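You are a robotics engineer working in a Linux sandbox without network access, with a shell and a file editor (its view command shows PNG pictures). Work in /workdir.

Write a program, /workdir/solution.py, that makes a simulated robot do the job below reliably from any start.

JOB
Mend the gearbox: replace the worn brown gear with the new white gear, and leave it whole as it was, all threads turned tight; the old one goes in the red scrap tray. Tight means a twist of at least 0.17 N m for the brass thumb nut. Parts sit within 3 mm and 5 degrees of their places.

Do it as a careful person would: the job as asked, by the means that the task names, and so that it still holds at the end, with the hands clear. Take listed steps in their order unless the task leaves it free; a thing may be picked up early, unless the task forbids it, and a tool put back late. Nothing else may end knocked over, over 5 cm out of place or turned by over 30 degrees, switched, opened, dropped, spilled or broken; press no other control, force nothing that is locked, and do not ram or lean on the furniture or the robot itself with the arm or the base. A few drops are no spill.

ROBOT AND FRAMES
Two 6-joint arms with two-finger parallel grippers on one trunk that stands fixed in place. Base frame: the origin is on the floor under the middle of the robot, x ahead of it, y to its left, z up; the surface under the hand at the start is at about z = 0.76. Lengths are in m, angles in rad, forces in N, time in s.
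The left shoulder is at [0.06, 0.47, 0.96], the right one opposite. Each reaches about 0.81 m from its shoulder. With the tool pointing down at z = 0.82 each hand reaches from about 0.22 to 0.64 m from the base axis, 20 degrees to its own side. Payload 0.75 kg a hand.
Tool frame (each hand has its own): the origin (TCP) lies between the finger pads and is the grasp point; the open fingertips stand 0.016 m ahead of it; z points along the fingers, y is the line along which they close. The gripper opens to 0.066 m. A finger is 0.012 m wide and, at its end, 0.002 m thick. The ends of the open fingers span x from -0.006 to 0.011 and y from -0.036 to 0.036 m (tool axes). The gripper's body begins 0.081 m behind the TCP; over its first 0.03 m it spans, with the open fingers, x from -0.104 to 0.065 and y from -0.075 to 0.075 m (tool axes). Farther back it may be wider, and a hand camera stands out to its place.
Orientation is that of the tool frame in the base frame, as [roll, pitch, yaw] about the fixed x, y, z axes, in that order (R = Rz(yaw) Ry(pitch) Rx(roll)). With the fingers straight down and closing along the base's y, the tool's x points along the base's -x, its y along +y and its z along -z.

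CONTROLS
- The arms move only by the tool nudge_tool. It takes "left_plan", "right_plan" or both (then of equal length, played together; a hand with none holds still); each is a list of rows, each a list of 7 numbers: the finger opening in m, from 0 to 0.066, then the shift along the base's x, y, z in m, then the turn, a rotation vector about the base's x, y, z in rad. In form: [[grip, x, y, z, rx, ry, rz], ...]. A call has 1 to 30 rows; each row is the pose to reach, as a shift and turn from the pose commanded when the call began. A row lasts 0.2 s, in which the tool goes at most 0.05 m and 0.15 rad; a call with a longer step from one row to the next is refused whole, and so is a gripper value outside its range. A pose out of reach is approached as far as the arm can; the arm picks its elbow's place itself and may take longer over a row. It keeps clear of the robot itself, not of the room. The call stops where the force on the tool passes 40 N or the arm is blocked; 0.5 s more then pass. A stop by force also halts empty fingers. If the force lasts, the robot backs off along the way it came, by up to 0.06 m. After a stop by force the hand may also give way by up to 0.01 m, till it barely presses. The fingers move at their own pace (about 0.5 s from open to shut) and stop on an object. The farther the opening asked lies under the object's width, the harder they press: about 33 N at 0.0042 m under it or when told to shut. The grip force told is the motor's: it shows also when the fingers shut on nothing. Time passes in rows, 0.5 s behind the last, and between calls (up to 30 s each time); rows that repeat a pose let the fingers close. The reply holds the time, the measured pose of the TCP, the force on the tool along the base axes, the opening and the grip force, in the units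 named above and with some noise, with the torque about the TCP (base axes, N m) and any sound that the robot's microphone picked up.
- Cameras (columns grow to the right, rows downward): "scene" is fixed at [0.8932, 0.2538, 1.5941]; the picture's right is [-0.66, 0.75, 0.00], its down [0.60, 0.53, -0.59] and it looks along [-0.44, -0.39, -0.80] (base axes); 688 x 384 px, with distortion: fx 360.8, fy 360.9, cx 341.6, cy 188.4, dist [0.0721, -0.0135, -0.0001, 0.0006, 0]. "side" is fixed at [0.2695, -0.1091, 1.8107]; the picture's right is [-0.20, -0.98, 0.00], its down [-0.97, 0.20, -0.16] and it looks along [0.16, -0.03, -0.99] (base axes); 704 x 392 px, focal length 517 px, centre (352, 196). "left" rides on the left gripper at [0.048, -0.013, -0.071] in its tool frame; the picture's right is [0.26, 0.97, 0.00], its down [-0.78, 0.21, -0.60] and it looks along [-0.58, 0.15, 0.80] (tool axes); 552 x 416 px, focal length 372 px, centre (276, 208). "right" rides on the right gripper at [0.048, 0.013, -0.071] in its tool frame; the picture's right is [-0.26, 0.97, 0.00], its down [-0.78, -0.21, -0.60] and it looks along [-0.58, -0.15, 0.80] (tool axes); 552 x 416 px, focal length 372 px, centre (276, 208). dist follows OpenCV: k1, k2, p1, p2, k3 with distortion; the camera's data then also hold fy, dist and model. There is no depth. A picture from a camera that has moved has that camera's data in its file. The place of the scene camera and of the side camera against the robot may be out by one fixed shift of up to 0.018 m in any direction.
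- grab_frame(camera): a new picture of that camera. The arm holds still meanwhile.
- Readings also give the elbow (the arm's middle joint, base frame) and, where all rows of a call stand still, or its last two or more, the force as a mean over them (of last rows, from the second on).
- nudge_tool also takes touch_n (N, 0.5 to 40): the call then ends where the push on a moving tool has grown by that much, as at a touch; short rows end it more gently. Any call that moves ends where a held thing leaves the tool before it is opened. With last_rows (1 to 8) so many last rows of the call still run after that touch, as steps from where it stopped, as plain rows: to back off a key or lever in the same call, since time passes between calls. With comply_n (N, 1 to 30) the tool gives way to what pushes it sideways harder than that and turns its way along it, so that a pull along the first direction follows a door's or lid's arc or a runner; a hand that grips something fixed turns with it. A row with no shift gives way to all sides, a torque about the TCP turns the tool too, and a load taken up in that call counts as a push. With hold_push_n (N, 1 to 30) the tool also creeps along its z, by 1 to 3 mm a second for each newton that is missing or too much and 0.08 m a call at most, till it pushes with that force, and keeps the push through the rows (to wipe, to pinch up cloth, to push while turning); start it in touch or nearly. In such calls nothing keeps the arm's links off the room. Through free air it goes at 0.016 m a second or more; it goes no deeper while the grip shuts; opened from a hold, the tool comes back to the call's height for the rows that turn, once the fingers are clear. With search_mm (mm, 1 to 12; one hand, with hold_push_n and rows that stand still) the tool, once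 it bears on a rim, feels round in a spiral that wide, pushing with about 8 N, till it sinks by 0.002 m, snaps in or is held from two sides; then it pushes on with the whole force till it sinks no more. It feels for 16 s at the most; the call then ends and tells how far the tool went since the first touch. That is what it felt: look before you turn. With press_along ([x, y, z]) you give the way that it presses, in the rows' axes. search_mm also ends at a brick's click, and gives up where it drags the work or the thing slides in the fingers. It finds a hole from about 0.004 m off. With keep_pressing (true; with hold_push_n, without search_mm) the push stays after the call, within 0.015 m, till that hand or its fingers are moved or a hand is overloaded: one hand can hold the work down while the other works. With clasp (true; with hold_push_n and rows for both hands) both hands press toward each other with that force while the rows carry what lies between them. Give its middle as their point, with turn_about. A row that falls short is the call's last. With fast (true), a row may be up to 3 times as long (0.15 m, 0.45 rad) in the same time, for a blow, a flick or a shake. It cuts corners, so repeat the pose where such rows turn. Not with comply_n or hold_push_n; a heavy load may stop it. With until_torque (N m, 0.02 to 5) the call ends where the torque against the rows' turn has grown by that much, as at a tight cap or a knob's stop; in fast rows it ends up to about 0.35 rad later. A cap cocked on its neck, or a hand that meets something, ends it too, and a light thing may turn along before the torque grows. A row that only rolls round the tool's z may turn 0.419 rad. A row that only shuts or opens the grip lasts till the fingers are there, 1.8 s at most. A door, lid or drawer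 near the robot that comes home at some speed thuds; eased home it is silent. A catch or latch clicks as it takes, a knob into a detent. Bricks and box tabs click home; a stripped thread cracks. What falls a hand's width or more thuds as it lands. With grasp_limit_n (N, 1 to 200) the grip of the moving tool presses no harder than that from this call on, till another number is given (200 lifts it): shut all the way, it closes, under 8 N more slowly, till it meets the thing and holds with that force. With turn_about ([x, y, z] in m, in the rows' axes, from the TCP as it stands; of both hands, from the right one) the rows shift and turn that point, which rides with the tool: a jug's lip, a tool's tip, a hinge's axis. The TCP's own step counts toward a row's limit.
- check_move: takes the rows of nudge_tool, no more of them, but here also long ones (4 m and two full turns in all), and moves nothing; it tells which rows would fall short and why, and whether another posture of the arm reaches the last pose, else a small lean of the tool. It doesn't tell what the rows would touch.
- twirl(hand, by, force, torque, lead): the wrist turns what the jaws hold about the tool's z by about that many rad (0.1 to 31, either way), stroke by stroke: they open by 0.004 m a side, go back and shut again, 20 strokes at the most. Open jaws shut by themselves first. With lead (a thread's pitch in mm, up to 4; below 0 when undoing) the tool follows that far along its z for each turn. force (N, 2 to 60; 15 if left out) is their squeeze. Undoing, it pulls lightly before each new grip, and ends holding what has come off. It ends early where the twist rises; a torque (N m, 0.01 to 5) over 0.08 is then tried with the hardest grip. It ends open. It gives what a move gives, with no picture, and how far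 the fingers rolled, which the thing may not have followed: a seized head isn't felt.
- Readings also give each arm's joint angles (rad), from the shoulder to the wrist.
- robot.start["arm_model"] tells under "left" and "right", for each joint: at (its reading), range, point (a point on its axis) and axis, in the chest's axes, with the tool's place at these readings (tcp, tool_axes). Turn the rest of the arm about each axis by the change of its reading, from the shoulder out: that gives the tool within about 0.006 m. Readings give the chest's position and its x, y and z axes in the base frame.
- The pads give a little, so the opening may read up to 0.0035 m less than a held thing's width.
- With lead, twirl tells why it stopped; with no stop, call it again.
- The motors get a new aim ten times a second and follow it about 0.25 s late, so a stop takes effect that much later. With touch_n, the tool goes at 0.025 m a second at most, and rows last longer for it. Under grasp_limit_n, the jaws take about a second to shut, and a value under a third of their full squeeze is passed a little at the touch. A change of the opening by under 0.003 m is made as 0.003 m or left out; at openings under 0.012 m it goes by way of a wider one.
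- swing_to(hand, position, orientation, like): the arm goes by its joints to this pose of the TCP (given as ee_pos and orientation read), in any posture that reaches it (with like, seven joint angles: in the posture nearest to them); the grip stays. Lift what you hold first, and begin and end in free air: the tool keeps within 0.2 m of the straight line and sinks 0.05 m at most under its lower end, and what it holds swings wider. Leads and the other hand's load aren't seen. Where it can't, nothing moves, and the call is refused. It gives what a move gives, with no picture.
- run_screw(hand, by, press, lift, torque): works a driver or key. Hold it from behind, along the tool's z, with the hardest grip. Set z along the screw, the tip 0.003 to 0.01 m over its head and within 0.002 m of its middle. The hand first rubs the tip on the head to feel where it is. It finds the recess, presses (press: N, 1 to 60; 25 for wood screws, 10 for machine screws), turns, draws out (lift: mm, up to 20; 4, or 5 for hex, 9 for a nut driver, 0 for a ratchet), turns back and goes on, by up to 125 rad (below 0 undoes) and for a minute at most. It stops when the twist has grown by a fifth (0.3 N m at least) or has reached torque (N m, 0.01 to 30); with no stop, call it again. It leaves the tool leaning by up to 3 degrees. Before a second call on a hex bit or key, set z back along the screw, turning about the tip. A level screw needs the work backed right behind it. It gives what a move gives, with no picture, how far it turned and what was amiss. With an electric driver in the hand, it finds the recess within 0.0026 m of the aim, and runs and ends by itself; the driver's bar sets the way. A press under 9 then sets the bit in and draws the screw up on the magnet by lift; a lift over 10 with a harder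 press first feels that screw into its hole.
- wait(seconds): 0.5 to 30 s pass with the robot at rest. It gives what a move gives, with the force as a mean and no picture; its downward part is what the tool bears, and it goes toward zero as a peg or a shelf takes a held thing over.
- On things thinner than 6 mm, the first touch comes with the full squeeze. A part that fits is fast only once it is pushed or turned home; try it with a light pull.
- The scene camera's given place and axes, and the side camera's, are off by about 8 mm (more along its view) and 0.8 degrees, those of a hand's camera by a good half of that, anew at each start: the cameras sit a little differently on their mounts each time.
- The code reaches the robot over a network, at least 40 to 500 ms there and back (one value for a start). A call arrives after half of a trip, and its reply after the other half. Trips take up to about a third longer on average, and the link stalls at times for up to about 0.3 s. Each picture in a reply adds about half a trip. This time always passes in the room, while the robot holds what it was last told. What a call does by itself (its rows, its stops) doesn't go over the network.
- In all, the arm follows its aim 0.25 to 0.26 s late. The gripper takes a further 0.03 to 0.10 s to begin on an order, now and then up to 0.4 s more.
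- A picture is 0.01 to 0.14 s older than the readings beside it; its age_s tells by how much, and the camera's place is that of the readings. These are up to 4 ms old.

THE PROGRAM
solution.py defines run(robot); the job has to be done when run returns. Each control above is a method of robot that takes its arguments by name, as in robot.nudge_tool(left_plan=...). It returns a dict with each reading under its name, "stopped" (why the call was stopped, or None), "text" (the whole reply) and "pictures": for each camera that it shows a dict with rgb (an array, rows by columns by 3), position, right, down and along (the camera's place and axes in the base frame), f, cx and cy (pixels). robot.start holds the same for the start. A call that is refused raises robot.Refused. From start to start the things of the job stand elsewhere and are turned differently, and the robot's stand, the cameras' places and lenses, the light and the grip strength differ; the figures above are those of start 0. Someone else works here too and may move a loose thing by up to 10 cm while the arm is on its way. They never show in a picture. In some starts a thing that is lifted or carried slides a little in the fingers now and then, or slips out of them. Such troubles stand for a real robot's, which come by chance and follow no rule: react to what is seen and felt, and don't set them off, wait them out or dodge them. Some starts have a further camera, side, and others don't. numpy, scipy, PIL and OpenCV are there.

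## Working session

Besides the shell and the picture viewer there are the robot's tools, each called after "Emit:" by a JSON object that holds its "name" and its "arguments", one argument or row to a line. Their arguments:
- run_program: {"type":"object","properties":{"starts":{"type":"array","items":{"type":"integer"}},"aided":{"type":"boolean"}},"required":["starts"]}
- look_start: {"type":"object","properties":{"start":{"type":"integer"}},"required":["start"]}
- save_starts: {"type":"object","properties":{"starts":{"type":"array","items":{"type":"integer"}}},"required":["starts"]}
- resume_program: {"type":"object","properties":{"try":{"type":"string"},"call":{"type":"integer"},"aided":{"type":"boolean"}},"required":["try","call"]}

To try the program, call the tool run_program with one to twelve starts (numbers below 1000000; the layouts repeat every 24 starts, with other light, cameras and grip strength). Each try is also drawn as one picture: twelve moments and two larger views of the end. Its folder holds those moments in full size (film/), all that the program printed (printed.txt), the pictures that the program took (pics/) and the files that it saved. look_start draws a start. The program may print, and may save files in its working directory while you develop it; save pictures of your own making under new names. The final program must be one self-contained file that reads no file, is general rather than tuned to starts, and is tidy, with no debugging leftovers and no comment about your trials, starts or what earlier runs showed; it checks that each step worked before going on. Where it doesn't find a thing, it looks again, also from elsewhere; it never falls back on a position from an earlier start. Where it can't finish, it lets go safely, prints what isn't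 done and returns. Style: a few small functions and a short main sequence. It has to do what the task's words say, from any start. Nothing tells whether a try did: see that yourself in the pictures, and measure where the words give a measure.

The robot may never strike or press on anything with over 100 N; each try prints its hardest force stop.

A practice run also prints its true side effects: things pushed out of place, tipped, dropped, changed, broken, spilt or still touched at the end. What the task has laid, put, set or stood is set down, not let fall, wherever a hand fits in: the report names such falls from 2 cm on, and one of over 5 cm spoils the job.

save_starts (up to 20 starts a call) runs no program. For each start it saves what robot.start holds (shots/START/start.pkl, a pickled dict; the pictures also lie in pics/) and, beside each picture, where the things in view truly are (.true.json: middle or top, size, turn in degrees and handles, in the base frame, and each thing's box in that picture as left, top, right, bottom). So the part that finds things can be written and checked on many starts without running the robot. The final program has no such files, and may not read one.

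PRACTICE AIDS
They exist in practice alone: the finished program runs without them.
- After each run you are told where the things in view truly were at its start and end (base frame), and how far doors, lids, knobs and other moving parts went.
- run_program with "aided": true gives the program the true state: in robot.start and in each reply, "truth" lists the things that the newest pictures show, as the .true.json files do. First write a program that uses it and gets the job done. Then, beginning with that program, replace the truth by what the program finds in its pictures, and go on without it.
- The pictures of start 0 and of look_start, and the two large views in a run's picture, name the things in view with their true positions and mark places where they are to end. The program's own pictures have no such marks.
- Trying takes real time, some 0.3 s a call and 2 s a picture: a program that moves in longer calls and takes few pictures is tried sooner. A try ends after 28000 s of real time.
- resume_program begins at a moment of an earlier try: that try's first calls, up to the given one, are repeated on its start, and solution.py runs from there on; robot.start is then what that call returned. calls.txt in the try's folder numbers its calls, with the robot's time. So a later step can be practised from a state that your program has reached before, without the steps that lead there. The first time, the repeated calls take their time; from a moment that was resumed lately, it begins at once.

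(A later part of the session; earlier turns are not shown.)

```bash
cd /workdir; cat src/d_find.py
```

```text
# ---------------------------------------------------------------- finding things

class Part:
    """A part of the gearbox. Its profile holds radius and height of its outermost corners. Its measures are: the
    opening at which it is held, how low on it the fingertips may go, its place in the gearbox, and its height
    when it rests on its pin's tip. All are given in mm."""

    def __init__(self, name, shape, profile, measures, fitted=True):
        self.name, self.shape, self.fitted = name, shape, fitted
        self.radii, self.heights = np.array(profile).T * MM
        self.width, self.floor, self.x, self.seat, self.tip = np.array(measures) * MM
        self.top = self.heights[-1]
        self.foot = (0.045 * (shape is COVER), 0, 0)  # where its height is taken; the cover may hang at this end
        self.pose = None  # where it was last seen off the gearbox
        self.z = self.seat  # and how high it was last seen on its pin
        self.hindered = False  # whether something was in its way when it was last to be set down

    @property
    def tumbled(self):
        return not self.fitted and self.pose is not None and tilt(self.pose) > 0.8

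    @property
    def opening(self):
        if self.shape is GEAR and self.tumbled:
            return 0.052
        return 0.066 if self.shape is COVER else 0.046 if self.x < 0 else 0.036

    def bottom(self, frame):
        """The height of its lowest point when it has this pose."""
        return frame[2, 3] + min(self.heights * frame[2, 2] - self.radii * np.sin(tilt(frame)))

    def grasp(self, roll=0.0, lean=0.0):
        """The tool's pose in the part's frame."""
        frame = turn(z=roll) @ DOWN @ turn(y=lean) @ shift(z=-12 * MM)
        tips = apply(frame, np.array([(-3, 0, 17.4), (9, 0, 17.4)]) * MM)
        return shift(z=self.floor + 1.2 * MM - tips[:, 2].min()) @ frame

    def grips(self, lean):
        """The tool's poses that take the part as it lies, at this angle to its axis."""
        rolls = (0, np.pi) if self.shape is COVER else ROUND + np.arctan2(*self.pose[2, 1::-1])
        waist = shift(z=self.heights[self.radii == self.radii.max()].mean())
        grips = [self.grasp(roll, lean) for roll in rolls]
        if self.shape is COVER:  # also by its upper side, between the top and the rim
            side = waist @ turn(x=-np.copysign(np.pi / 2, self.pose[2, 1])) @ shift(-8 * MM, 0, 0.03)
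            grips += [side @ turn(z=roll) @ DOWN @ turn(y=lean) for roll in rolls]
        elif self.tumbled:
            grips = [waist @ turn(z=roll) @ DOWN @ turn(y=lean) @ shift(z=-12 * MM) for roll in rolls]
        grips = self.pose @ grips
        lifts = [self.bottom(self.pose) + 1.2 * MM - lowest_tip(grip, self.opening) for grip in grips]
        return [shift(z=max(0, lift)) @ grip for grip, lift in zip(grips, lifts) if lift < 5 * MM and grip[2, 2] < -0.68]

    def postures(self):
        """Ways in which it may rest: upright, leaning on something, on a side, or upside down."""
        sides = 0.38, *np.arctan2(np.diff(self.heights), np.diff(self.radii))
        turns = [turn(), turn(z=np.pi / 28)] + [turn(z=a) @ turn(y=side) for side in sides for a in ROUND[::2]]
        frames = [way @ shift(z=-self.top / 2) for way in turns + [DOWN] * (self.shape is not COLLAR)]
        return [shift(z=-self.bottom(frame)) @ frame for frame in frames]


def lowest_tip(tool, width):
    return apply(tool, finger_points(width, FINGER[:2]))[..., 2].min()


def endwise(hold):
    """Whether a part with this pose in the tool's frame is gripped by its top and bottom."""
    return abs(hold[1, 2]) > 0.7


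class Gearbox:
    def __init__(self):
        self.pose = self.height = None
        self.knob = Part("knob", KNOB, [(7, 0), (10.7, 15.8), (10.7, 25)], (20.3, 8.5, 8, 18, 30))
        self.nuts = [Part("thumb nut", NUT, [(6.9, 1), (12.4, 9), (12.4, 19.2)], (23.5, 5.5, x, 0, 12)) for x in (46, -46)]
        self.cover = Part("cover", COVER, [(28, 0), (28, 30)], (55.1, 11.4, 8, -30, 2))
        self.collar = Part("collar", COLLAR, [(10, 0), (10, 12)], (17.4, 0, 8, -17.6, 30))
        self.worn, self.new = (Part(name, GEAR, [(18, 0), (18, 9), (8, 21)], (13.9, 9, 8, -36.6, 30), fitted)
                               for name, fitted in (("worn gear", True), ("new gear", False)))
        self.parts = [self.knob, *self.nuts, self.cover, self.collar, self.worn, self.new]

    def shape(self, unsure=None):
        """What shows of the gearbox as it is now; an unsure part only hides things."""
        shape = FRAME if self.cover.fitted else FRAME + RIM
        for part in self.parts:
            if part.fitted:
                shown = COVER_TOP if part.shape is COVER else part.shape
                if part is unsure or part.shape is GEAR:
                    shown = Shape(solids=shown.solids)
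                shape += shown.moved(part.x / MM, part.seat / MM)
        return shape

    def loose(self, but):
        """The other parts that are known to lie about."""
        return [part for part in self.parts if part is not but and part.pose is not None and not part.fitted]

    def middles(self, but):
        """Where the middles of the other round parts show."""
        frames = [(part, part.pose) for part in self.loose(but)]
        frames += [(part, self.on_pin(part, part.z)) for part in self.parts
                   if part.fitted and not (self.cover.fitted and part.seat < 0)]
        return [apply(frame, (0, 0, part.top / 2)) for part, frame in frames if COVER not in (part.shape, but.shape)]

    def stand_at(self, frame):
        self.pose, self.height = level(frame), frame[2, 3]

    def on_pin(self, part, z):
        return self.pose @ shift(part.x, 0, z)

    def solids(self):
        """Its bulk, in the base frame."""
        bulk = self.shape().solids + [prism(PLATE, -86, -79), prism(CASE, -79, -42),
                                      prism(oblong(200, 228, 12, 22), -39, -29)]
        return [planes @ inv(self.pose) for planes in bulk]

    def ridge(self):
        """Points on its highest parts."""
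        points = [(x, y, 22) for x in range(90, 190, 20) for y in (0, 20, 40)] + [(8, 0, 44), (46, 0, 19), (-46, 0, 19)]
        return apply(self.pose, np.array(points) * MM)


class Chart:
    """The table from above, as some pictures show it."""
    STEP = 0.003

    def __init__(self, height=TABLE):
        x, y = np.meshgrid(np.arange(0.14, 0.7, self.STEP), np.arange(-0.86, 0.86, self.STEP), indexing="ij")
        self.points = np.stack([x, y, 0 * x + height], -1)
        self.layers = np.zeros((0, *self.points.shape), np.float32)

    def add(self, view, solids=()):
        layer = view.colours(self.points.reshape(-1, 3), solids).reshape(1, *self.points.shape)
        self.layers = np.vstack([self.layers, layer])
        return self

    def cell(self, points):
        index = ((np.asarray(points)[..., :2] - self.points[0, 0, :2]) / self.STEP).round().astype(int)
        return tuple(np.moveaxis(np.clip(index, 0, np.array(self.points.shape[:2]) - 1), -1, 0))

    def tints(self):
        """Redness and hue, which the light's strength doesn't change."""
        red, green, blue = np.moveaxis(self.layers, -1, 0)
        return np.log(red / green), (green - blue) / np.maximum(red - blue, 1)

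    def wood(self):
        """The tints of the bare table."""
        redness, hue = self.tints()
        brown = (redness > 0.3) & (hue > 0.15)
        return np.median(redness[brown]), np.median(hue[brown])

    def bare(self):
        (redness, hue), wood = self.tints(), self.wood()
        mask = ((abs(redness - wood[0]) < 0.17) & (hue > 0.5 * wood[1])).any(0)
        return cv2.morphologyEx(mask.astype(np.uint8), cv2.MORPH_CLOSE, np.ones((4, 4)))

    def room(self, mask):
        """How far each cell lies from the nearest one outside a mask."""
        return cv2.distanceTransform(np.pad(mask, 1), cv2.DIST_L2, 5)[1:-1, 1:-1] * self.STEP

    def patches(self, mask):
        """Middle, short and long side, heading and filled share of a mask's patches, largest first."""
        mask = cv2.morphologyEx(mask.any(0).astype(np.uint8), cv2.MORPH_OPEN, np.ones((3, 3)))
        mask = cv2.morphologyEx(mask, cv2.MORPH_CLOSE, np.ones((7, 7)))
        found = []
        for border in sorted(cv2.findContours(mask, cv2.RETR_EXTERNAL, cv2.CHAIN_APPROX_SIMPLE)[0],
                             key=cv2.contourArea, reverse=True):
            (column, row), sides, angle = cv2.minAreaRect(border)
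            found.append((self.points[0, 0] + np.array([row, column, 0]) * self.STEP, *np.sort(sides) * self.STEP,
                          -np.radians(angle), cv2.contourArea(border) / (np.prod(sides) + 1)))
        return found


def nearest(hands, place):
    return min(hands, key=lambda hand: hand.radius(place))


def blue_patch(view):
    """The largest patch that is much bluer than the table, if it is large enough for the gearbox's plate."""
    chart = Chart(TABLE + 0.007).add(view)
    blueness = np.log(chart.layers[..., 2] / chart.layers[..., 0])
    wood = np.median(np.r_[blueness[blueness < -0.6], -1])
    patches = chart.patches(blueness > max(0.04, wood + 1.2))
    return patches[0] if patches and patches[0][2] > 0.06 else None


def spot_gearbox(view, box, patch):
    """Looks for the gearbox on a blue patch, and tries the best fit the other way round too."""
    def fit(guess):
        found, share = view.match(shape, [guess], 60, 2 * FREE)
        return share * min(1, 1.6 * view.share_shown(shape, found)), found

    shape = box.shape()
    fits = [fit(shift(*patch[0][:2], BOX_TOP) @ turn(z=patch[3] + quarter * np.pi / 2 + nudge) @ shift(x, -0.016))
            for quarter in range(4) for nudge in (-0.12, 0, 0.12) for x in (0, -0.055, -0.11)]
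    best = max(fits, key=lambda fit: fit[0])
    return max(best, fit(best[1] @ turn(z=np.pi)), key=lambda fit: fit[0])


def find_gearbox(hands, box, first=()):
    """Searches the table for the gearbox."""
    for place in [*first, *[(x, y, TABLE) for x in (0.48, 0.36, 0.6) for y in (-0.12, 0.12, -0.4, 0.4)]]:
        hand = nearest(hands, place)
        for distance, roll in ((0.36, 0), (0.33, 0), (0.3, 0.7), (0.3, -0.7)):
            view = hand.look_at(place, distance, roll=roll)
            patch = blue_patch(view)
            if patch is None:
                break
            share, found = spot_gearbox(view, box, patch)
            if share > 0.72:
                return box.stand_at(found)
            place = found[:3, 3] if share > 0.5 else patch[0]
    raise Setback("the gearbox can't be found")


def sight(view, box, unsure=None):
    """Brings the gearbox's pose up to date from a close picture, if that shows it well.
    Such a picture tells little about height, so the known one is kept where it fits."""
    shape = box.shape(unsure)
    found, share = view.track(shape, at_height(box.pose, box.height), UPRIGHT)
    flat = view.fit(shape, at_height(level(found), box.height), FLAT)
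    if flat[1] > share - 0.08:
        found, share = flat
    sure = share > (0.47 if norm(gap(box.pose, found)[:2]) < 4 * MM else 0.6)
    if sure:
        box.pose = level(found)
    return sure


CALIBRATION = [(0.24, 0, 0.1, 0, 0.066), (0.18, -0.9, 0.1, 0.1, 0.05), (0.2, -1.5, 0.3, -0.15, 0.066),
               (0.22, 0, 0.4, 0.2, 0.04), (0.2, 1.5, 0.3, 0.15, 0.066), (0.18, 0.9, 0.1, -0.2, 0.05),
               (0.17, 0, 0, 0, 0.066)]


def calibrate(hand, box):
    """Finds the joints' offsets and the camera's seat by looking at the gearbox from several sides."""
    sights, fingers = [], []
    for distance, roll, lean, aside, hand.opening in CALIBRATION:
        view = hand.look_at(box.pose[:3, 3], distance, roll=roll, lean=lean, aside=aside)
        matches = hand.find_fingers(view)[1]
        found, share = view.track(box.shape(), box.pose, reach=80)
        if share < 0.6:
            guesses = [box.pose @ turn(z=a) @ shift(z=z) for a in np.linspace(-0.1, 0.1, 5) for z in (-0.02, 0, 0.02)]
            found, share = view.match(box.shape(), guesses, 80, 2 * FREE)
        fingers += [(view, *matches)] if matches else []
        if share > 0.55:
            sights.append((hand.joints, hand.read, inv(view.camera) @ found))
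            adjust(hand, box, sights, fingers)
    if len(sights) < 4:
        raise Setback("the gearbox doesn't show well")


def adjust(hand, box, sights, fingers):
    def unpack(x):
        return x[:6], hand.drawn_mount @ twist(x[6:12]), shift(*x[12:15]) @ start @ turn(z=x[15])

    def errors(x):
        offsets, mount, frame = unpack(x)
        result = [x[:12] / np.repeat([0.03, 0.03, 6 * MM, 0.012], 3), [(frame[2, 3] - BOX_TOP) / (3 * MM)]]
        for joints, read, seen in sights:
            miss = untwist(inv(frame) @ hand.correction(joints, offsets) @ read @ mount @ seen)
            result.append(miss / np.repeat([0.4 * MM, 0.002], 3))
        for view, points, found, normal in fingers:
            result.append(((view.pixel(apply(inv(mount), points)) - found) * normal).sum(1) / 3)
        return np.concatenate(result)

    start = box.pose
    hand.offsets, hand.mount, found = unpack(least_squares(errors, np.zeros(16), loss="soft_l1", x_scale=0.01).x)
    box.stand_at(found)


def survey(hand, box):
    """Charts the table within the hand's reach."""
    chart = Chart()
    hand.opening = 0.066
    for x, y in ((0.46, 0.1), (0.5, 0.38), (0.42, 0.64), (0.33, 0.62), (0.33, 0.38), (0.33, 0.14), (0.34, -0.06)):
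        chart.add(hand.look_at((x, y * hand.sign, TABLE), 0.33, lean=-0.2), box.solids())
    return chart


def red_square(chart, wood):
    redness, hue = chart.tints()
    for middle, short, long, _, filled in chart.patches((redness > 0.3) & (hue < 0.45 * wood[1])):
        if 0.098 < short and long < min(0.145, short + 0.022) and filled > 0.8:
            return middle
    return None


def around(place, *radii):
    """A place and places in rings about it."""
    return [np.array(place)] + [place + radius * np.array([np.cos(a), np.sin(a), 0])
                                for radius in radii for a in np.arange(6) * np.pi / 3]


def find_tray(hand, box, wood, near):
    chart = Chart(TABLE + 0.014)
    for place in around(near, 0.07, 0.16):
        middle = red_square(chart.add(hand.look_at(place, 0.3, lean=-0.2), box.solids()), wood)
        if middle is not None:
            return middle
    raise Setback("the scrap tray can't be found")


def looks_white(view, found):
    face = view.colours(apply(found, np.array([(*corner, z) for corner in circle(12.5) for z in (0, 9)]) * MM),
                        [planes @ inv(found) for planes in GEAR.solids])
    return not np.isnan(face).all() and np.nanpercentile(face.min(1) / face.max(1), 20) > 0.53


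TILE = np.array([shift(x * MM, y * MM) for x in range(-24, 25, 3) for y in range(-24, 25, 3)])


def tile_guesses(view, box, part):
    """A round part's likeliest pose in each of its postures on each tile of the table and of the gearbox."""
    case = np.array([(x, y, 3 if box.cover.fitted else -35) for x in (-46, 0, 46) for y in (-14, 14)]) * MM
    places = np.vstack([Chart(TABLE + 0.004).points[::16, ::16].reshape(-1, 3), apply(box.pose, case)])
    places = places[norm(places - view.camera[:3, 3], axis=1) < 1.7 * (view.camera[2, 3] - TABLE)]
    places = places[~np.isnan(view.colours(places + [0, 0, 0.012])[:, 0])]
    return [view.choose(part.shape, TILE @ shift(*place) @ posture) for posture in part.postures() for place in places]


def arrow_guesses(view):
    """The cover's likeliest poses, in many attitudes, under each red patch that could be its arrow."""
    red, green, blue = np.moveaxis(view.rgb + 4.0, -1, 0)
    mask = (red > 1.8 * green) & (green - blue < 0.15 * (red - blue))
    _, _, sizes, middles = cv2.connectedComponentsWithStats(mask.astype(np.uint8))
    attitudes = [turn(z=yaw) @ turn(y=pitch) @ turn(x=roll) @ shift(0.0235, 0, -0.03) for yaw in np.arange(36) * np.pi / 18
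                 for pitch, roll in [(0.3, 0), (-0.3, 0)] + [(0, roll) for roll in (-1.57, -0.4, 0, 0.4, 1.57)]]
    guesses = []
    for size, middle in sorted(zip(sizes[:, 4], middles.tolist()), key=lambda patch: abs(np.log(patch[0] / 400)))[:4]:
        ray = view.camera[:3, :3] @ np.r_[(middle - view.centre) / view.focal, 1]
        depths = np.sqrt(150 / size) * MM * view.focal * np.arange(0.7, 1.2, 0.02)
        places = np.array([shift(*view.camera[:3, 3] + depth * ray) for depth in depths])
        places = places[abs(places[:, 2, 3] - TABLE - 0.09) < 0.08]
        guesses += [view.choose(COVER, places @ attitude) for attitude in attitudes if len(places)]
    return guesses


def perch_guesses(view, box):
    """The cover's likeliest poses when it hangs askew over the shaft."""
    attitudes = [turn(z=yaw) @ turn(y=pitch) @ turn(x=roll) @ shift(0.008, 0, -0.015) for yaw in np.arange(-5, 6) * 0.1
                 for pitch in (-0.15, 0, 0.15) for roll in (-1.15, -0.95, -0.75, 0.75, 0.95, 1.15)]
    return [view.choose(COVER, box.pose @ TILE @ shift(z=0.004) @ attitude) for attitude in attitudes]


def spot_part(view, box, part):
    """Looks for a part all over a picture; gives its likeliest pose and how well that is borne out."""
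    def way(point):
        return (point - view.camera[:3, 3]) / norm(point - view.camera[:3, 3])

    guesses = arrow_guesses(view) + perch_guesses(view, box) if part.shape is COVER else tile_guesses(view, box, part)
    best = None, 0.0
    for guess, _ in sorted(guesses, key=lambda guess: -guess[1])[:60]:
        found = view.match(part.shape, [guess], 3, FREE * (1 + 2 * (part.shape is COVER)))[0]
        if part.shape is GEAR and tilt(found) > 2.8 and view.colours(found[None, :3, 3]).min() > 170:
            guess = found @ shift(z=9 * MM) @ DOWN  # no dark bore in the middle of its face: the hub is on top
            found = view.match(GEAR, [guess], 3)[0]
        share = view.proof(part.shape, found) * min(1, 1.3 * view.share_shown(part.shape, found))
        share -= (0.13 if part.shape is COVER else 0.05) * (tilt(found) > 0.6)
        if part.shape is GEAR and looks_white(view, found) != (part is box.new):
            share -= 0.25
        middle = apply(found, (0, 0, part.top / 2))
        taken = any(norm(np.cross(way(middle), other - middle)) < 9 * MM for other in box.middles(part))
        if share > best[1] and not taken and abs(found[2, 3] - guess[2, 3]) < 0.02 and tilt(inv(guess) @ found) < 0.4:
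            best = found, share
    return best
```

```bash
cd /workdir; sed -n 1,330p src/e_job.py
```

```text
# ---------------------------------------------------------------- the job

SWEEP = 5.39  # the longest roll of the wrist
TIGHT = 0.17
ON_PIN = np.array([1 * MM, 1 * MM, 5 * MM, 0.003, 0.003, 0.05])
HELD = np.array([2 * MM] * 3 + [0.004, 0.004, 0.05])
BODY = np.array([(x, y, -81) for x in (-104, 65) for y in (-75, 75)] + [(65, 0, -62)]) * MM  # the gripper's corners
SLIDES = np.array([shift(x * MM, 0, z * MM) for x in range(-12, 13) for z in range(-12, 19)])


class Job:
    """The steps of the repair. One hand does the work; the other only brings things within its reach."""

    def __init__(self, robot):
        self.hands = [Hand(robot, "right"), Hand(robot, "left")]
        self.hands[0].other, self.hands[1].other = self.hands[::-1]
        self.box = Gearbox()
        self.chart = self.tray = None
        self.refused, self.setbacks = robot.Refused, 0
        self.blocked, self.tried = [], []  # places where nothing could be set down, and grips that failed

    @property
    def hand(self):
        return self.hands[0]

    def prepare(self):
        """Finds the gearbox, gives the work to the nearer hand and charts the table."""
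        for hand in self.hands:
            hand.swing(hand.facing((0.3, 0.52 * hand.sign, 1.03)))
            hand.mount = hand.find_fingers(hand.look())[0]
        find_gearbox(self.hands, self.box)
        self.hands.sort(key=lambda hand: self.farthest_nut(hand, self.box.pose))
        calibrate(self.hand, self.box)
        self.chart = survey(self.hand, self.box)
        self.tray = red_square(self.chart, self.chart.wood())
        if self.tray is None:
            self.tray = find_tray(self.hand, self.box, self.chart.wood(), apply(self.box.pose, (0.12, -0.15, -0.086)))

    # ------------------------------------------------------------ choosing places and grips

    def farthest_nut(self, hand, frame):
        return max(hand.radius(apply(frame, (nut.x, 0, 0))) for nut in self.box.nuts)

    def effort(self, hand, target):
        """How awkward a pose of the tool is, and whether the gripper's body comes near anything."""
        ridge = apply(inv(target), self.box.ridge())
        body = (ridge[:, 2] < -0.07) & (abs(ridge[:, 0] + 0.02) < 0.1) & (abs(ridge[:, 1]) < 0.09)
        x, y, z = untwist(inv(hand.facing(target[:3, 3])) @ target)[3:]
        lean = np.pi - tilt(target)
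        return (40 * max(0, hand.stretch(target) - 0.545) + 0.15 * abs(z) + 0.5 * lean + 5 * body.any()
                + 200 * max(0, TABLE + 0.03 - apply(target, BODY)[:, 2].min())
                + 6 * max(0, lean - 0.4) * (hand is not self.hand))

    def attitude(self, part):
        """The roll and the least lean with which the hand can move a part all along its pin."""
        top = self.box.on_pin(part, 0.02 if part.shape is NUT else 0.038)
        roll = wrap(heading(self.hand.facing(top[:3, 3]) @ DOWN) - heading(top))
        if part.shape is not NUT:
            roll = np.pi * (abs(roll) > np.pi / 2)  # the jaws go across the gearbox
        return roll, min(np.arange(-0.5, 0.01, 0.01),
                         key=lambda lean: 100 * max(0, self.hand.stretch(top @ part.grasp(roll, lean)) - REACH) - lean)

    def tool_on(self, part, z):
        """The tool's pose that grips a part at this height on its pin."""
        return self.box.on_pin(part, z) @ part.grasp(*self.attitude(part))

    def laying(self, hand, part, hold, place):
        """The easiest pose of the tool that sets a part down as nearly upright as may be, after its cost."""
        pitch = np.arctan2(hold[int(endwise(hold)), 2], -hold[2, 2])
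        targets = []
        for give in {0.0} if abs(pitch) < 0.5 else {pitch - lean for lean in np.arange(-0.8, 0.81, 0.08)} | {0.0}:
            frame = inv(hold) @ (turn(x=give) if endwise(hold) else turn(y=-give))
            middle = apply(frame @ hold, (0, 0, part.top / 2))
            low = min(part.bottom(frame @ hold), lowest_tip(frame, hand.width) + 0.5 * MM)
            if frame[2, 2] < -0.68:
                targets += [shift(*place) @ turn(z=a) @ shift(*-middle[:2], -low) @ frame for a in ROUND]
        return hand.easiest(targets, lambda target: self.effort(hand, target) + 3 * tilt(target @ hold))

    def pains(self, hand, part):
        """A cost for poses of the tool: the effort, and how much of the open fingers would touch other things."""
        solids = self.box.solids() + [planes @ inv(other.pose) for other in self.box.loose(part)
                                      for planes in other.shape.solids]
        solids += [prism(circle(14), 0, 25) @ shift(*-self.tray[:2] - np.array(wall) * MM, -TABLE) for wall in circle(60)]
        points = finger_points(part.opening, np.linspace(FINGER[1], FINGER[2], 14), 5).reshape(-1, 3)

        def cost(target):
            near = np.c_[apply(target, points), np.ones(len(points))]
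            touches = sum((near @ planes.T < 4 * MM).all(1).sum() for planes in solids)
            failures = sum(norm(gap(target, tried) / ([0.03] * 3 + [0.3] * 3)) < 1 for tried in self.tried)
            return self.effort(hand, target) + 0.5 * np.sqrt(touches) + 0.08 * touches + 2 * failures

        return cost

    def off_limits(self, points, margin):
        """Which places are on or beside the plate or the tray."""
        local = apply(inv(self.box.pose), points)[..., :2] / MM
        return ((abs(local - [77, 16]) < np.array([153, 60]) + margin / MM).all(-1)
                | (norm(points[..., :2] - self.tray[:2], axis=-1) < 0.065 + margin))

    def in_the_open(self, place):
        """Whether a place is known to be clear of tall things other than the gearbox."""
        return self.off_limits(place, 0.02) or self.chart.bare()[self.chart.cell(around(place, 0.03))].sum() > 2

    def free_spot(self, part, helper=None):
        """A bare place on the table where a part can be set down and picked up again."""
        points, hand = self.chart.points, self.hand
        mask = self.chart.bare() & ~self.off_limits(points, 0.005)
        for other in self.box.loose(part):
            mask &= norm(points[..., :2] - other.pose[:2, 3], axis=-1) > (0.07 if other.shape is COVER else 0.025)
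        for place in self.blocked:
            mask &= norm(points[..., :2] - place[:2], axis=-1) > 0.03
        spare = self.chart.room(mask) - (0.07 if part.shape is COVER else 0.025)
        ridge = norm(points[..., None, :2] - self.box.ridge()[:, :2], axis=-1).min(-1)
        cost = (30 * np.maximum(0, 0.008 - spare) - 3 * np.minimum(spare, 0.03) + 5 * np.maximum(0, 0.15 - ridge)
                + 10 * np.maximum(0, abs(hand.radius(points) - 0.39) - 0.13) + 0.3 * ridge)
        if helper:
            cost += 4 * np.maximum(0, helper.radius(points) - 0.54)
        return points.reshape(-1, 3)[cost.argmin()]

    # ------------------------------------------------------------ looking

    def inspect(self, unsure=None):
        """Makes sure where the gearbox is, from well above it."""
        hand, box = self.hand, self.box
        hand.opening = 0.066
        view = hand.look_at(box.pose[:3, 3], 0.2)
        found, share = view.track(box.shape(unsure), box.pose, UPRIGHT, 80)
        if share > (0.45 if norm(gap(box.pose, found)[:3]) < 5 * MM else 0.58):
            box.stand_at(found)
        else:
            find_gearbox([hand], box, [box.pose[:3, 3]])

    def sighted(self, view, unsure=None):
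        if not sight(view, self.box, unsure):
            raise Setback("the gearbox is not where it was")
        return self.box.pose

    def check_hold(self, hand, view):
        """Measures how the held part sits in the fingers, tells whether it could, and screens the part off."""
        def fit(guess):
            frame, score = view.fit(shape, guess, HELD, (4, 3, 2, 2))
            return frame, min(score, view.proof(shape, frame) + 0.33)

        shape, slides = hand.part.shape, SLIDES[SLIDES[:, 2, 3] <= hand.part.top - hand.part.floor]
        found, share = fit(hand.tool @ hand.hold)
        merit = share + 0.06
        for angle in sorted(np.arange(-13, 14) * 0.06, key=abs) if share < 0.8 else ():
            if abs(angle) > 0.37 and share > 0.55:
                break
            guesses = hand.tool @ slides @ shift(z=0.012) @ turn(y=angle) @ shift(z=-0.012) @ hand.hold
            other = fit(view.choose(shape, guesses)[0])
            if other[1] - 0.3 * min(abs(angle), 0.4) > merit:
                (found, share), merit = other, other[1] - 0.3 * min(abs(angle), 0.4)
        if share > 0.45:
            hand.hold = inv(hand.tool) @ found
        local = inv(hand.mount) @ hand.hold
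        view.blinds = view.blinds + [planes @ inv(local) - [0, 0, 0, 2.5 * MM] for planes in shape.solids]
        return share > 0.45

    def on_its_pin(self, part, view, heights):
        """Looks for a part on its pin near these heights, and notes how high it is."""
        sight(view, self.box, part)
        seat = self.box.on_pin(part, 0)
        slack = ON_PIN * [2, 1, 1, 1, 10, 1] if part.shape is COVER else ON_PIN
        found, share = view.match(part.shape, [seat @ shift(z=z) for z in heights], 4, slack)
        place = apply(inv(seat), found[:3, 3])
        log("   ON PIN", part.name, place / MM, "%.2f tilt %.1f" % (share, np.degrees(tilt(found))))
        if share < (0.6 if part.shape is COVER else 0.5) or norm(place[:2]) > 3 * MM:
            return False
        part.z = apply(inv(seat) @ found, part.foot)[2]
        return True

    def locate(self, part):
        """Finds out where a part has got to."""
        hand = self.hand
        if part.fitted:
            part.pose = self.box.on_pin(part, part.z)
        part.fitted = True
        with suppress(Setback):  # a fallen cover may hide the gearbox
            self.inspect(part)
        hand.travel(shift(z=0.07 if part.shape is COVER else 0.03) @ self.tool_on(part, 0.02))
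        part.fitted = self.on_its_pin(part, hand.look(), np.arange(part.seat, part.tip, 3 * MM))
        if not part.fitted:
            self.stage(part)

    def search(self, part):
        """Looks for a loose part, first where it was last seen, and makes sure of it from nearer."""
        places = [] if part.pose is None else around(at_height(part.pose, TABLE)[:3, 3], 0.1)
        places += sorted(((x, y + (0.08 * row + 0.05 * self.setbacks) % 0.16, TABLE)
                          for row, x in enumerate((0.3, 0.42, 0.54)) for y in np.arange(-0.72, 0.6, 0.16)),
                         key=lambda place: norm(place - apply(self.box.pose, (-0.22, -0.08, 0))))
        for place in places:
            hand = nearest(self.hands, place) if self.hand.radius(place) > 0.6 else self.hand
            hand.opening, pains = 0.066, self.pains(hand, part)
            first, share = spot_part(hand.look_at(place, 0.27), self.box, part)
            if share > 0.52 or share > 0.4 and self.in_the_open(first[:3, 3]):
                distance = min((0.15, 0.2, 0.25)[part.shape is COVER:],
                               key=lambda far: 10 * far + pains(hand.viewpoint(first[:3, 3], far - 0.02)))
                hand.opening = part.opening
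                found, again = spot_part(hand.look_at(first[:3, 3], distance), self.box, part)
                if again > max(0.38, 0.88 - share) and norm(found[:2, 3] - first[:2, 3]) < 0.04:
                    part.pose = found
                    return
        raise Setback(f"the {part.name} can't be found")

    # ------------------------------------------------------------ taking and laying down

    def close_in(self, hand, part, measure, target):
        """Brings the open fingers around a part; measure(view) gives the pose wanted."""
        hand.opening = part.opening
        hand.travel(target @ shift(z=-0.05))
        self.descend(hand, part, measure, target)

    def descend(self, hand, part, measure, target):
        hover = shift(z=-0.022)
        if part.shape is NUT and part.fitted:
            hand.swing(target @ shift(z=-0.05))
        target = hand.servo(measure(hand.look()) @ hover, lambda: measure(hand.look()) @ hover, 1.5 * MM, 3 * MM)
        target = target @ inv(hover)
        shortfall = 0
        for leeway in np.array([2, 3, 4, 4]) * MM:
            hand.line(target)
            miss = gap(hand.tool, target)
            if norm(miss[:2]) < leeway + 1 * MM and -leeway < miss[2] < leeway + 1.5 * MM:
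                return
            shortfall += max(0, -miss[2])
            if shortfall > 14 * MM:  # the fingertips have landed on something
                break
        raise Setback(f"the fingers don't get around the {part.name}")

    def seize(self, hand, part, found):
        """Shuts the fingers, which sets the part square between them."""
        hand.grip(0)
        hold = inv(hand.tool) @ found
        if not -3 * MM < hand.width - (part.top if endwise(hold) else part.width) < (0.024 if part.tumbled else 3 * MM):
            raise Setback(f"the fingers missed the {part.name}")
        square = np.cross(hold[:3, 2], hold[:3, 2] * ([0, 1, 0] if endwise(hold) else [1, 0, 1]))
        hold[:3, :3] = turn(*square)[:3, :3] @ hold[:3, :3]
        hold[1, 3] = -hold[1, 2] * part.top / 2
        hand.part, hand.hold = part, hold
        self.check_hold(hand, hand.look())

    def let_go(self, hand):
        part, part.pose = hand.part, hand.tool @ hand.hold
        hand.part = None
        hand.grip(min(0.066, part.opening + (0 if part.fitted else 0.01)))
        return part

    def pick(self, hand, part, target, slack):
        def measure(view):
            found, share = view.track(part.shape, part.pose, slack, 50)
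            if share < 0.45:
                raise Setback(f"the {part.name} is not where it was")
            part.pose = level(found) if slack is UPRIGHT else found
            spin = 0 if part.shape is COVER else heading(inv(planned) @ part.pose)
            return part.pose @ turn(z=-spin) @ inv(planned) @ target

        planned = part.pose
        self.tried.append(target)
        self.close_in(hand, part, measure, target)
        self.seize(hand, part, part.pose)
        self.tried.pop()
        unhook = part.pose[:2, 2] * 0.01 * (part.shape is COVER)
        hand.line(shift(*unhook, 0.02) @ hand.tool)

    def set_down(self, hand, place):
        """Lowers the held part until it bears on something, lets it go, and tells whether it stands upright."""
        part = hand.part
        place = place + [0, 0, self.box.height - BOX_TOP if hand is self.hand else 8 * MM]
        hand.travel(shift(z=0.028) @ self.laying(hand, part, hand.hold, place)[1])
        self.check_hold(hand, hand.look())
        target = self.laying(hand, part, hand.hold, place)[1]
        hand.line(target)
        hand.press(1, 5)
        part.hindered = not part.hindered and hand.tool[2, 3] > target[2, 3] + 0.009
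        if part.hindered:  # if it happens twice running, the part rather hangs lower than it seems
            self.blocked.append(place)
            raise Setback(f"something is in the {part.name}'s way")
        self.let_go(hand)
        if endwise(hand.hold):  # the part leans on the lower finger till the hand stands straight
            hand.line(level(hand.tool @ DOWN) @ DOWN)
        hand.line(hand.tool @ shift(z=-0.04))
        found, share = hand.look().track(part.shape, level(part.pose))
        upright = share > 0.45 and tilt(part.pose) < 0.15
        part.pose = level(found if upright else part.pose)
        return upright

    def handy(self, part):
        place = part.pose[:3, 3]
        return tilt(part.pose) < 0.15 and self.hand.radius(place) < 0.555 and not self.off_limits(place, 0.012)

    def stage(self, part):
        """Finds a loose part and moves it, in several goes if it has tumbled, till it stands handy."""
        for _ in range(6):
            self.search(part)
            if self.handy(part):
                return
            options = []
            for hand in self.hands:
                spot, pains = self.free_spot(part, None if hand is self.hand else hand), self.pains(hand, part)
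                for lean in np.arange(-3.1, 3.11, 0.1) if part.tumbled else np.arange(-0.6, 0.61, 0.15):
                    if part.grips(lean):
                        cost, target = hand.easiest(part.grips(lean), pains)
                        end = self.laying(hand, part, inv(target) @ part.pose, spot)[0]
                        options.append((cost + end + abs(lean) * (not part.tumbled), hand, target, spot))
            cost, hand, target, spot = min(options, key=lambda option: option[0], default=(np.inf, None, None, None))
            log("   PLAN %.2f" % cost, hand and hand.side, "tilt %.0f" % np.degrees(tilt(part.pose)), hand and np.degrees(np.pi - tilt(target)), hand and np.degrees(hand.inverse(target)))
            if cost > 16:
                raise Setback(f"the fingers can't get at the {part.name}")
            self.pick(hand, part, target, FREE)
            if self.set_down(hand, spot) and self.handy(part):
                return
        raise Setback(f"the {part.name} doesn't stand up")

    def fetch(self, part):
        """Gets a part into the working hand, from the gearbox or from the table."""
        if part.fitted:
            self.unscrew(part) if part.shape is NUT else self.pull_off(part)
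            return
        roll, lean = self.attitude(part)
        deeper = shift(z=-2.5 * MM * (part.shape is NUT))
        targets = [part.pose @ deeper @ part.grasp(a, lean) for a in ([roll] if part.shape is COVER else ROUND)]
        self.pick(self.hand, part, self.hand.easiest(targets, self.pains(self.hand, part))[1], UPRIGHT)

    # ------------------------------------------------------------ taking apart

    def close_in_on_pin(self, part):
        def measure(view):
```

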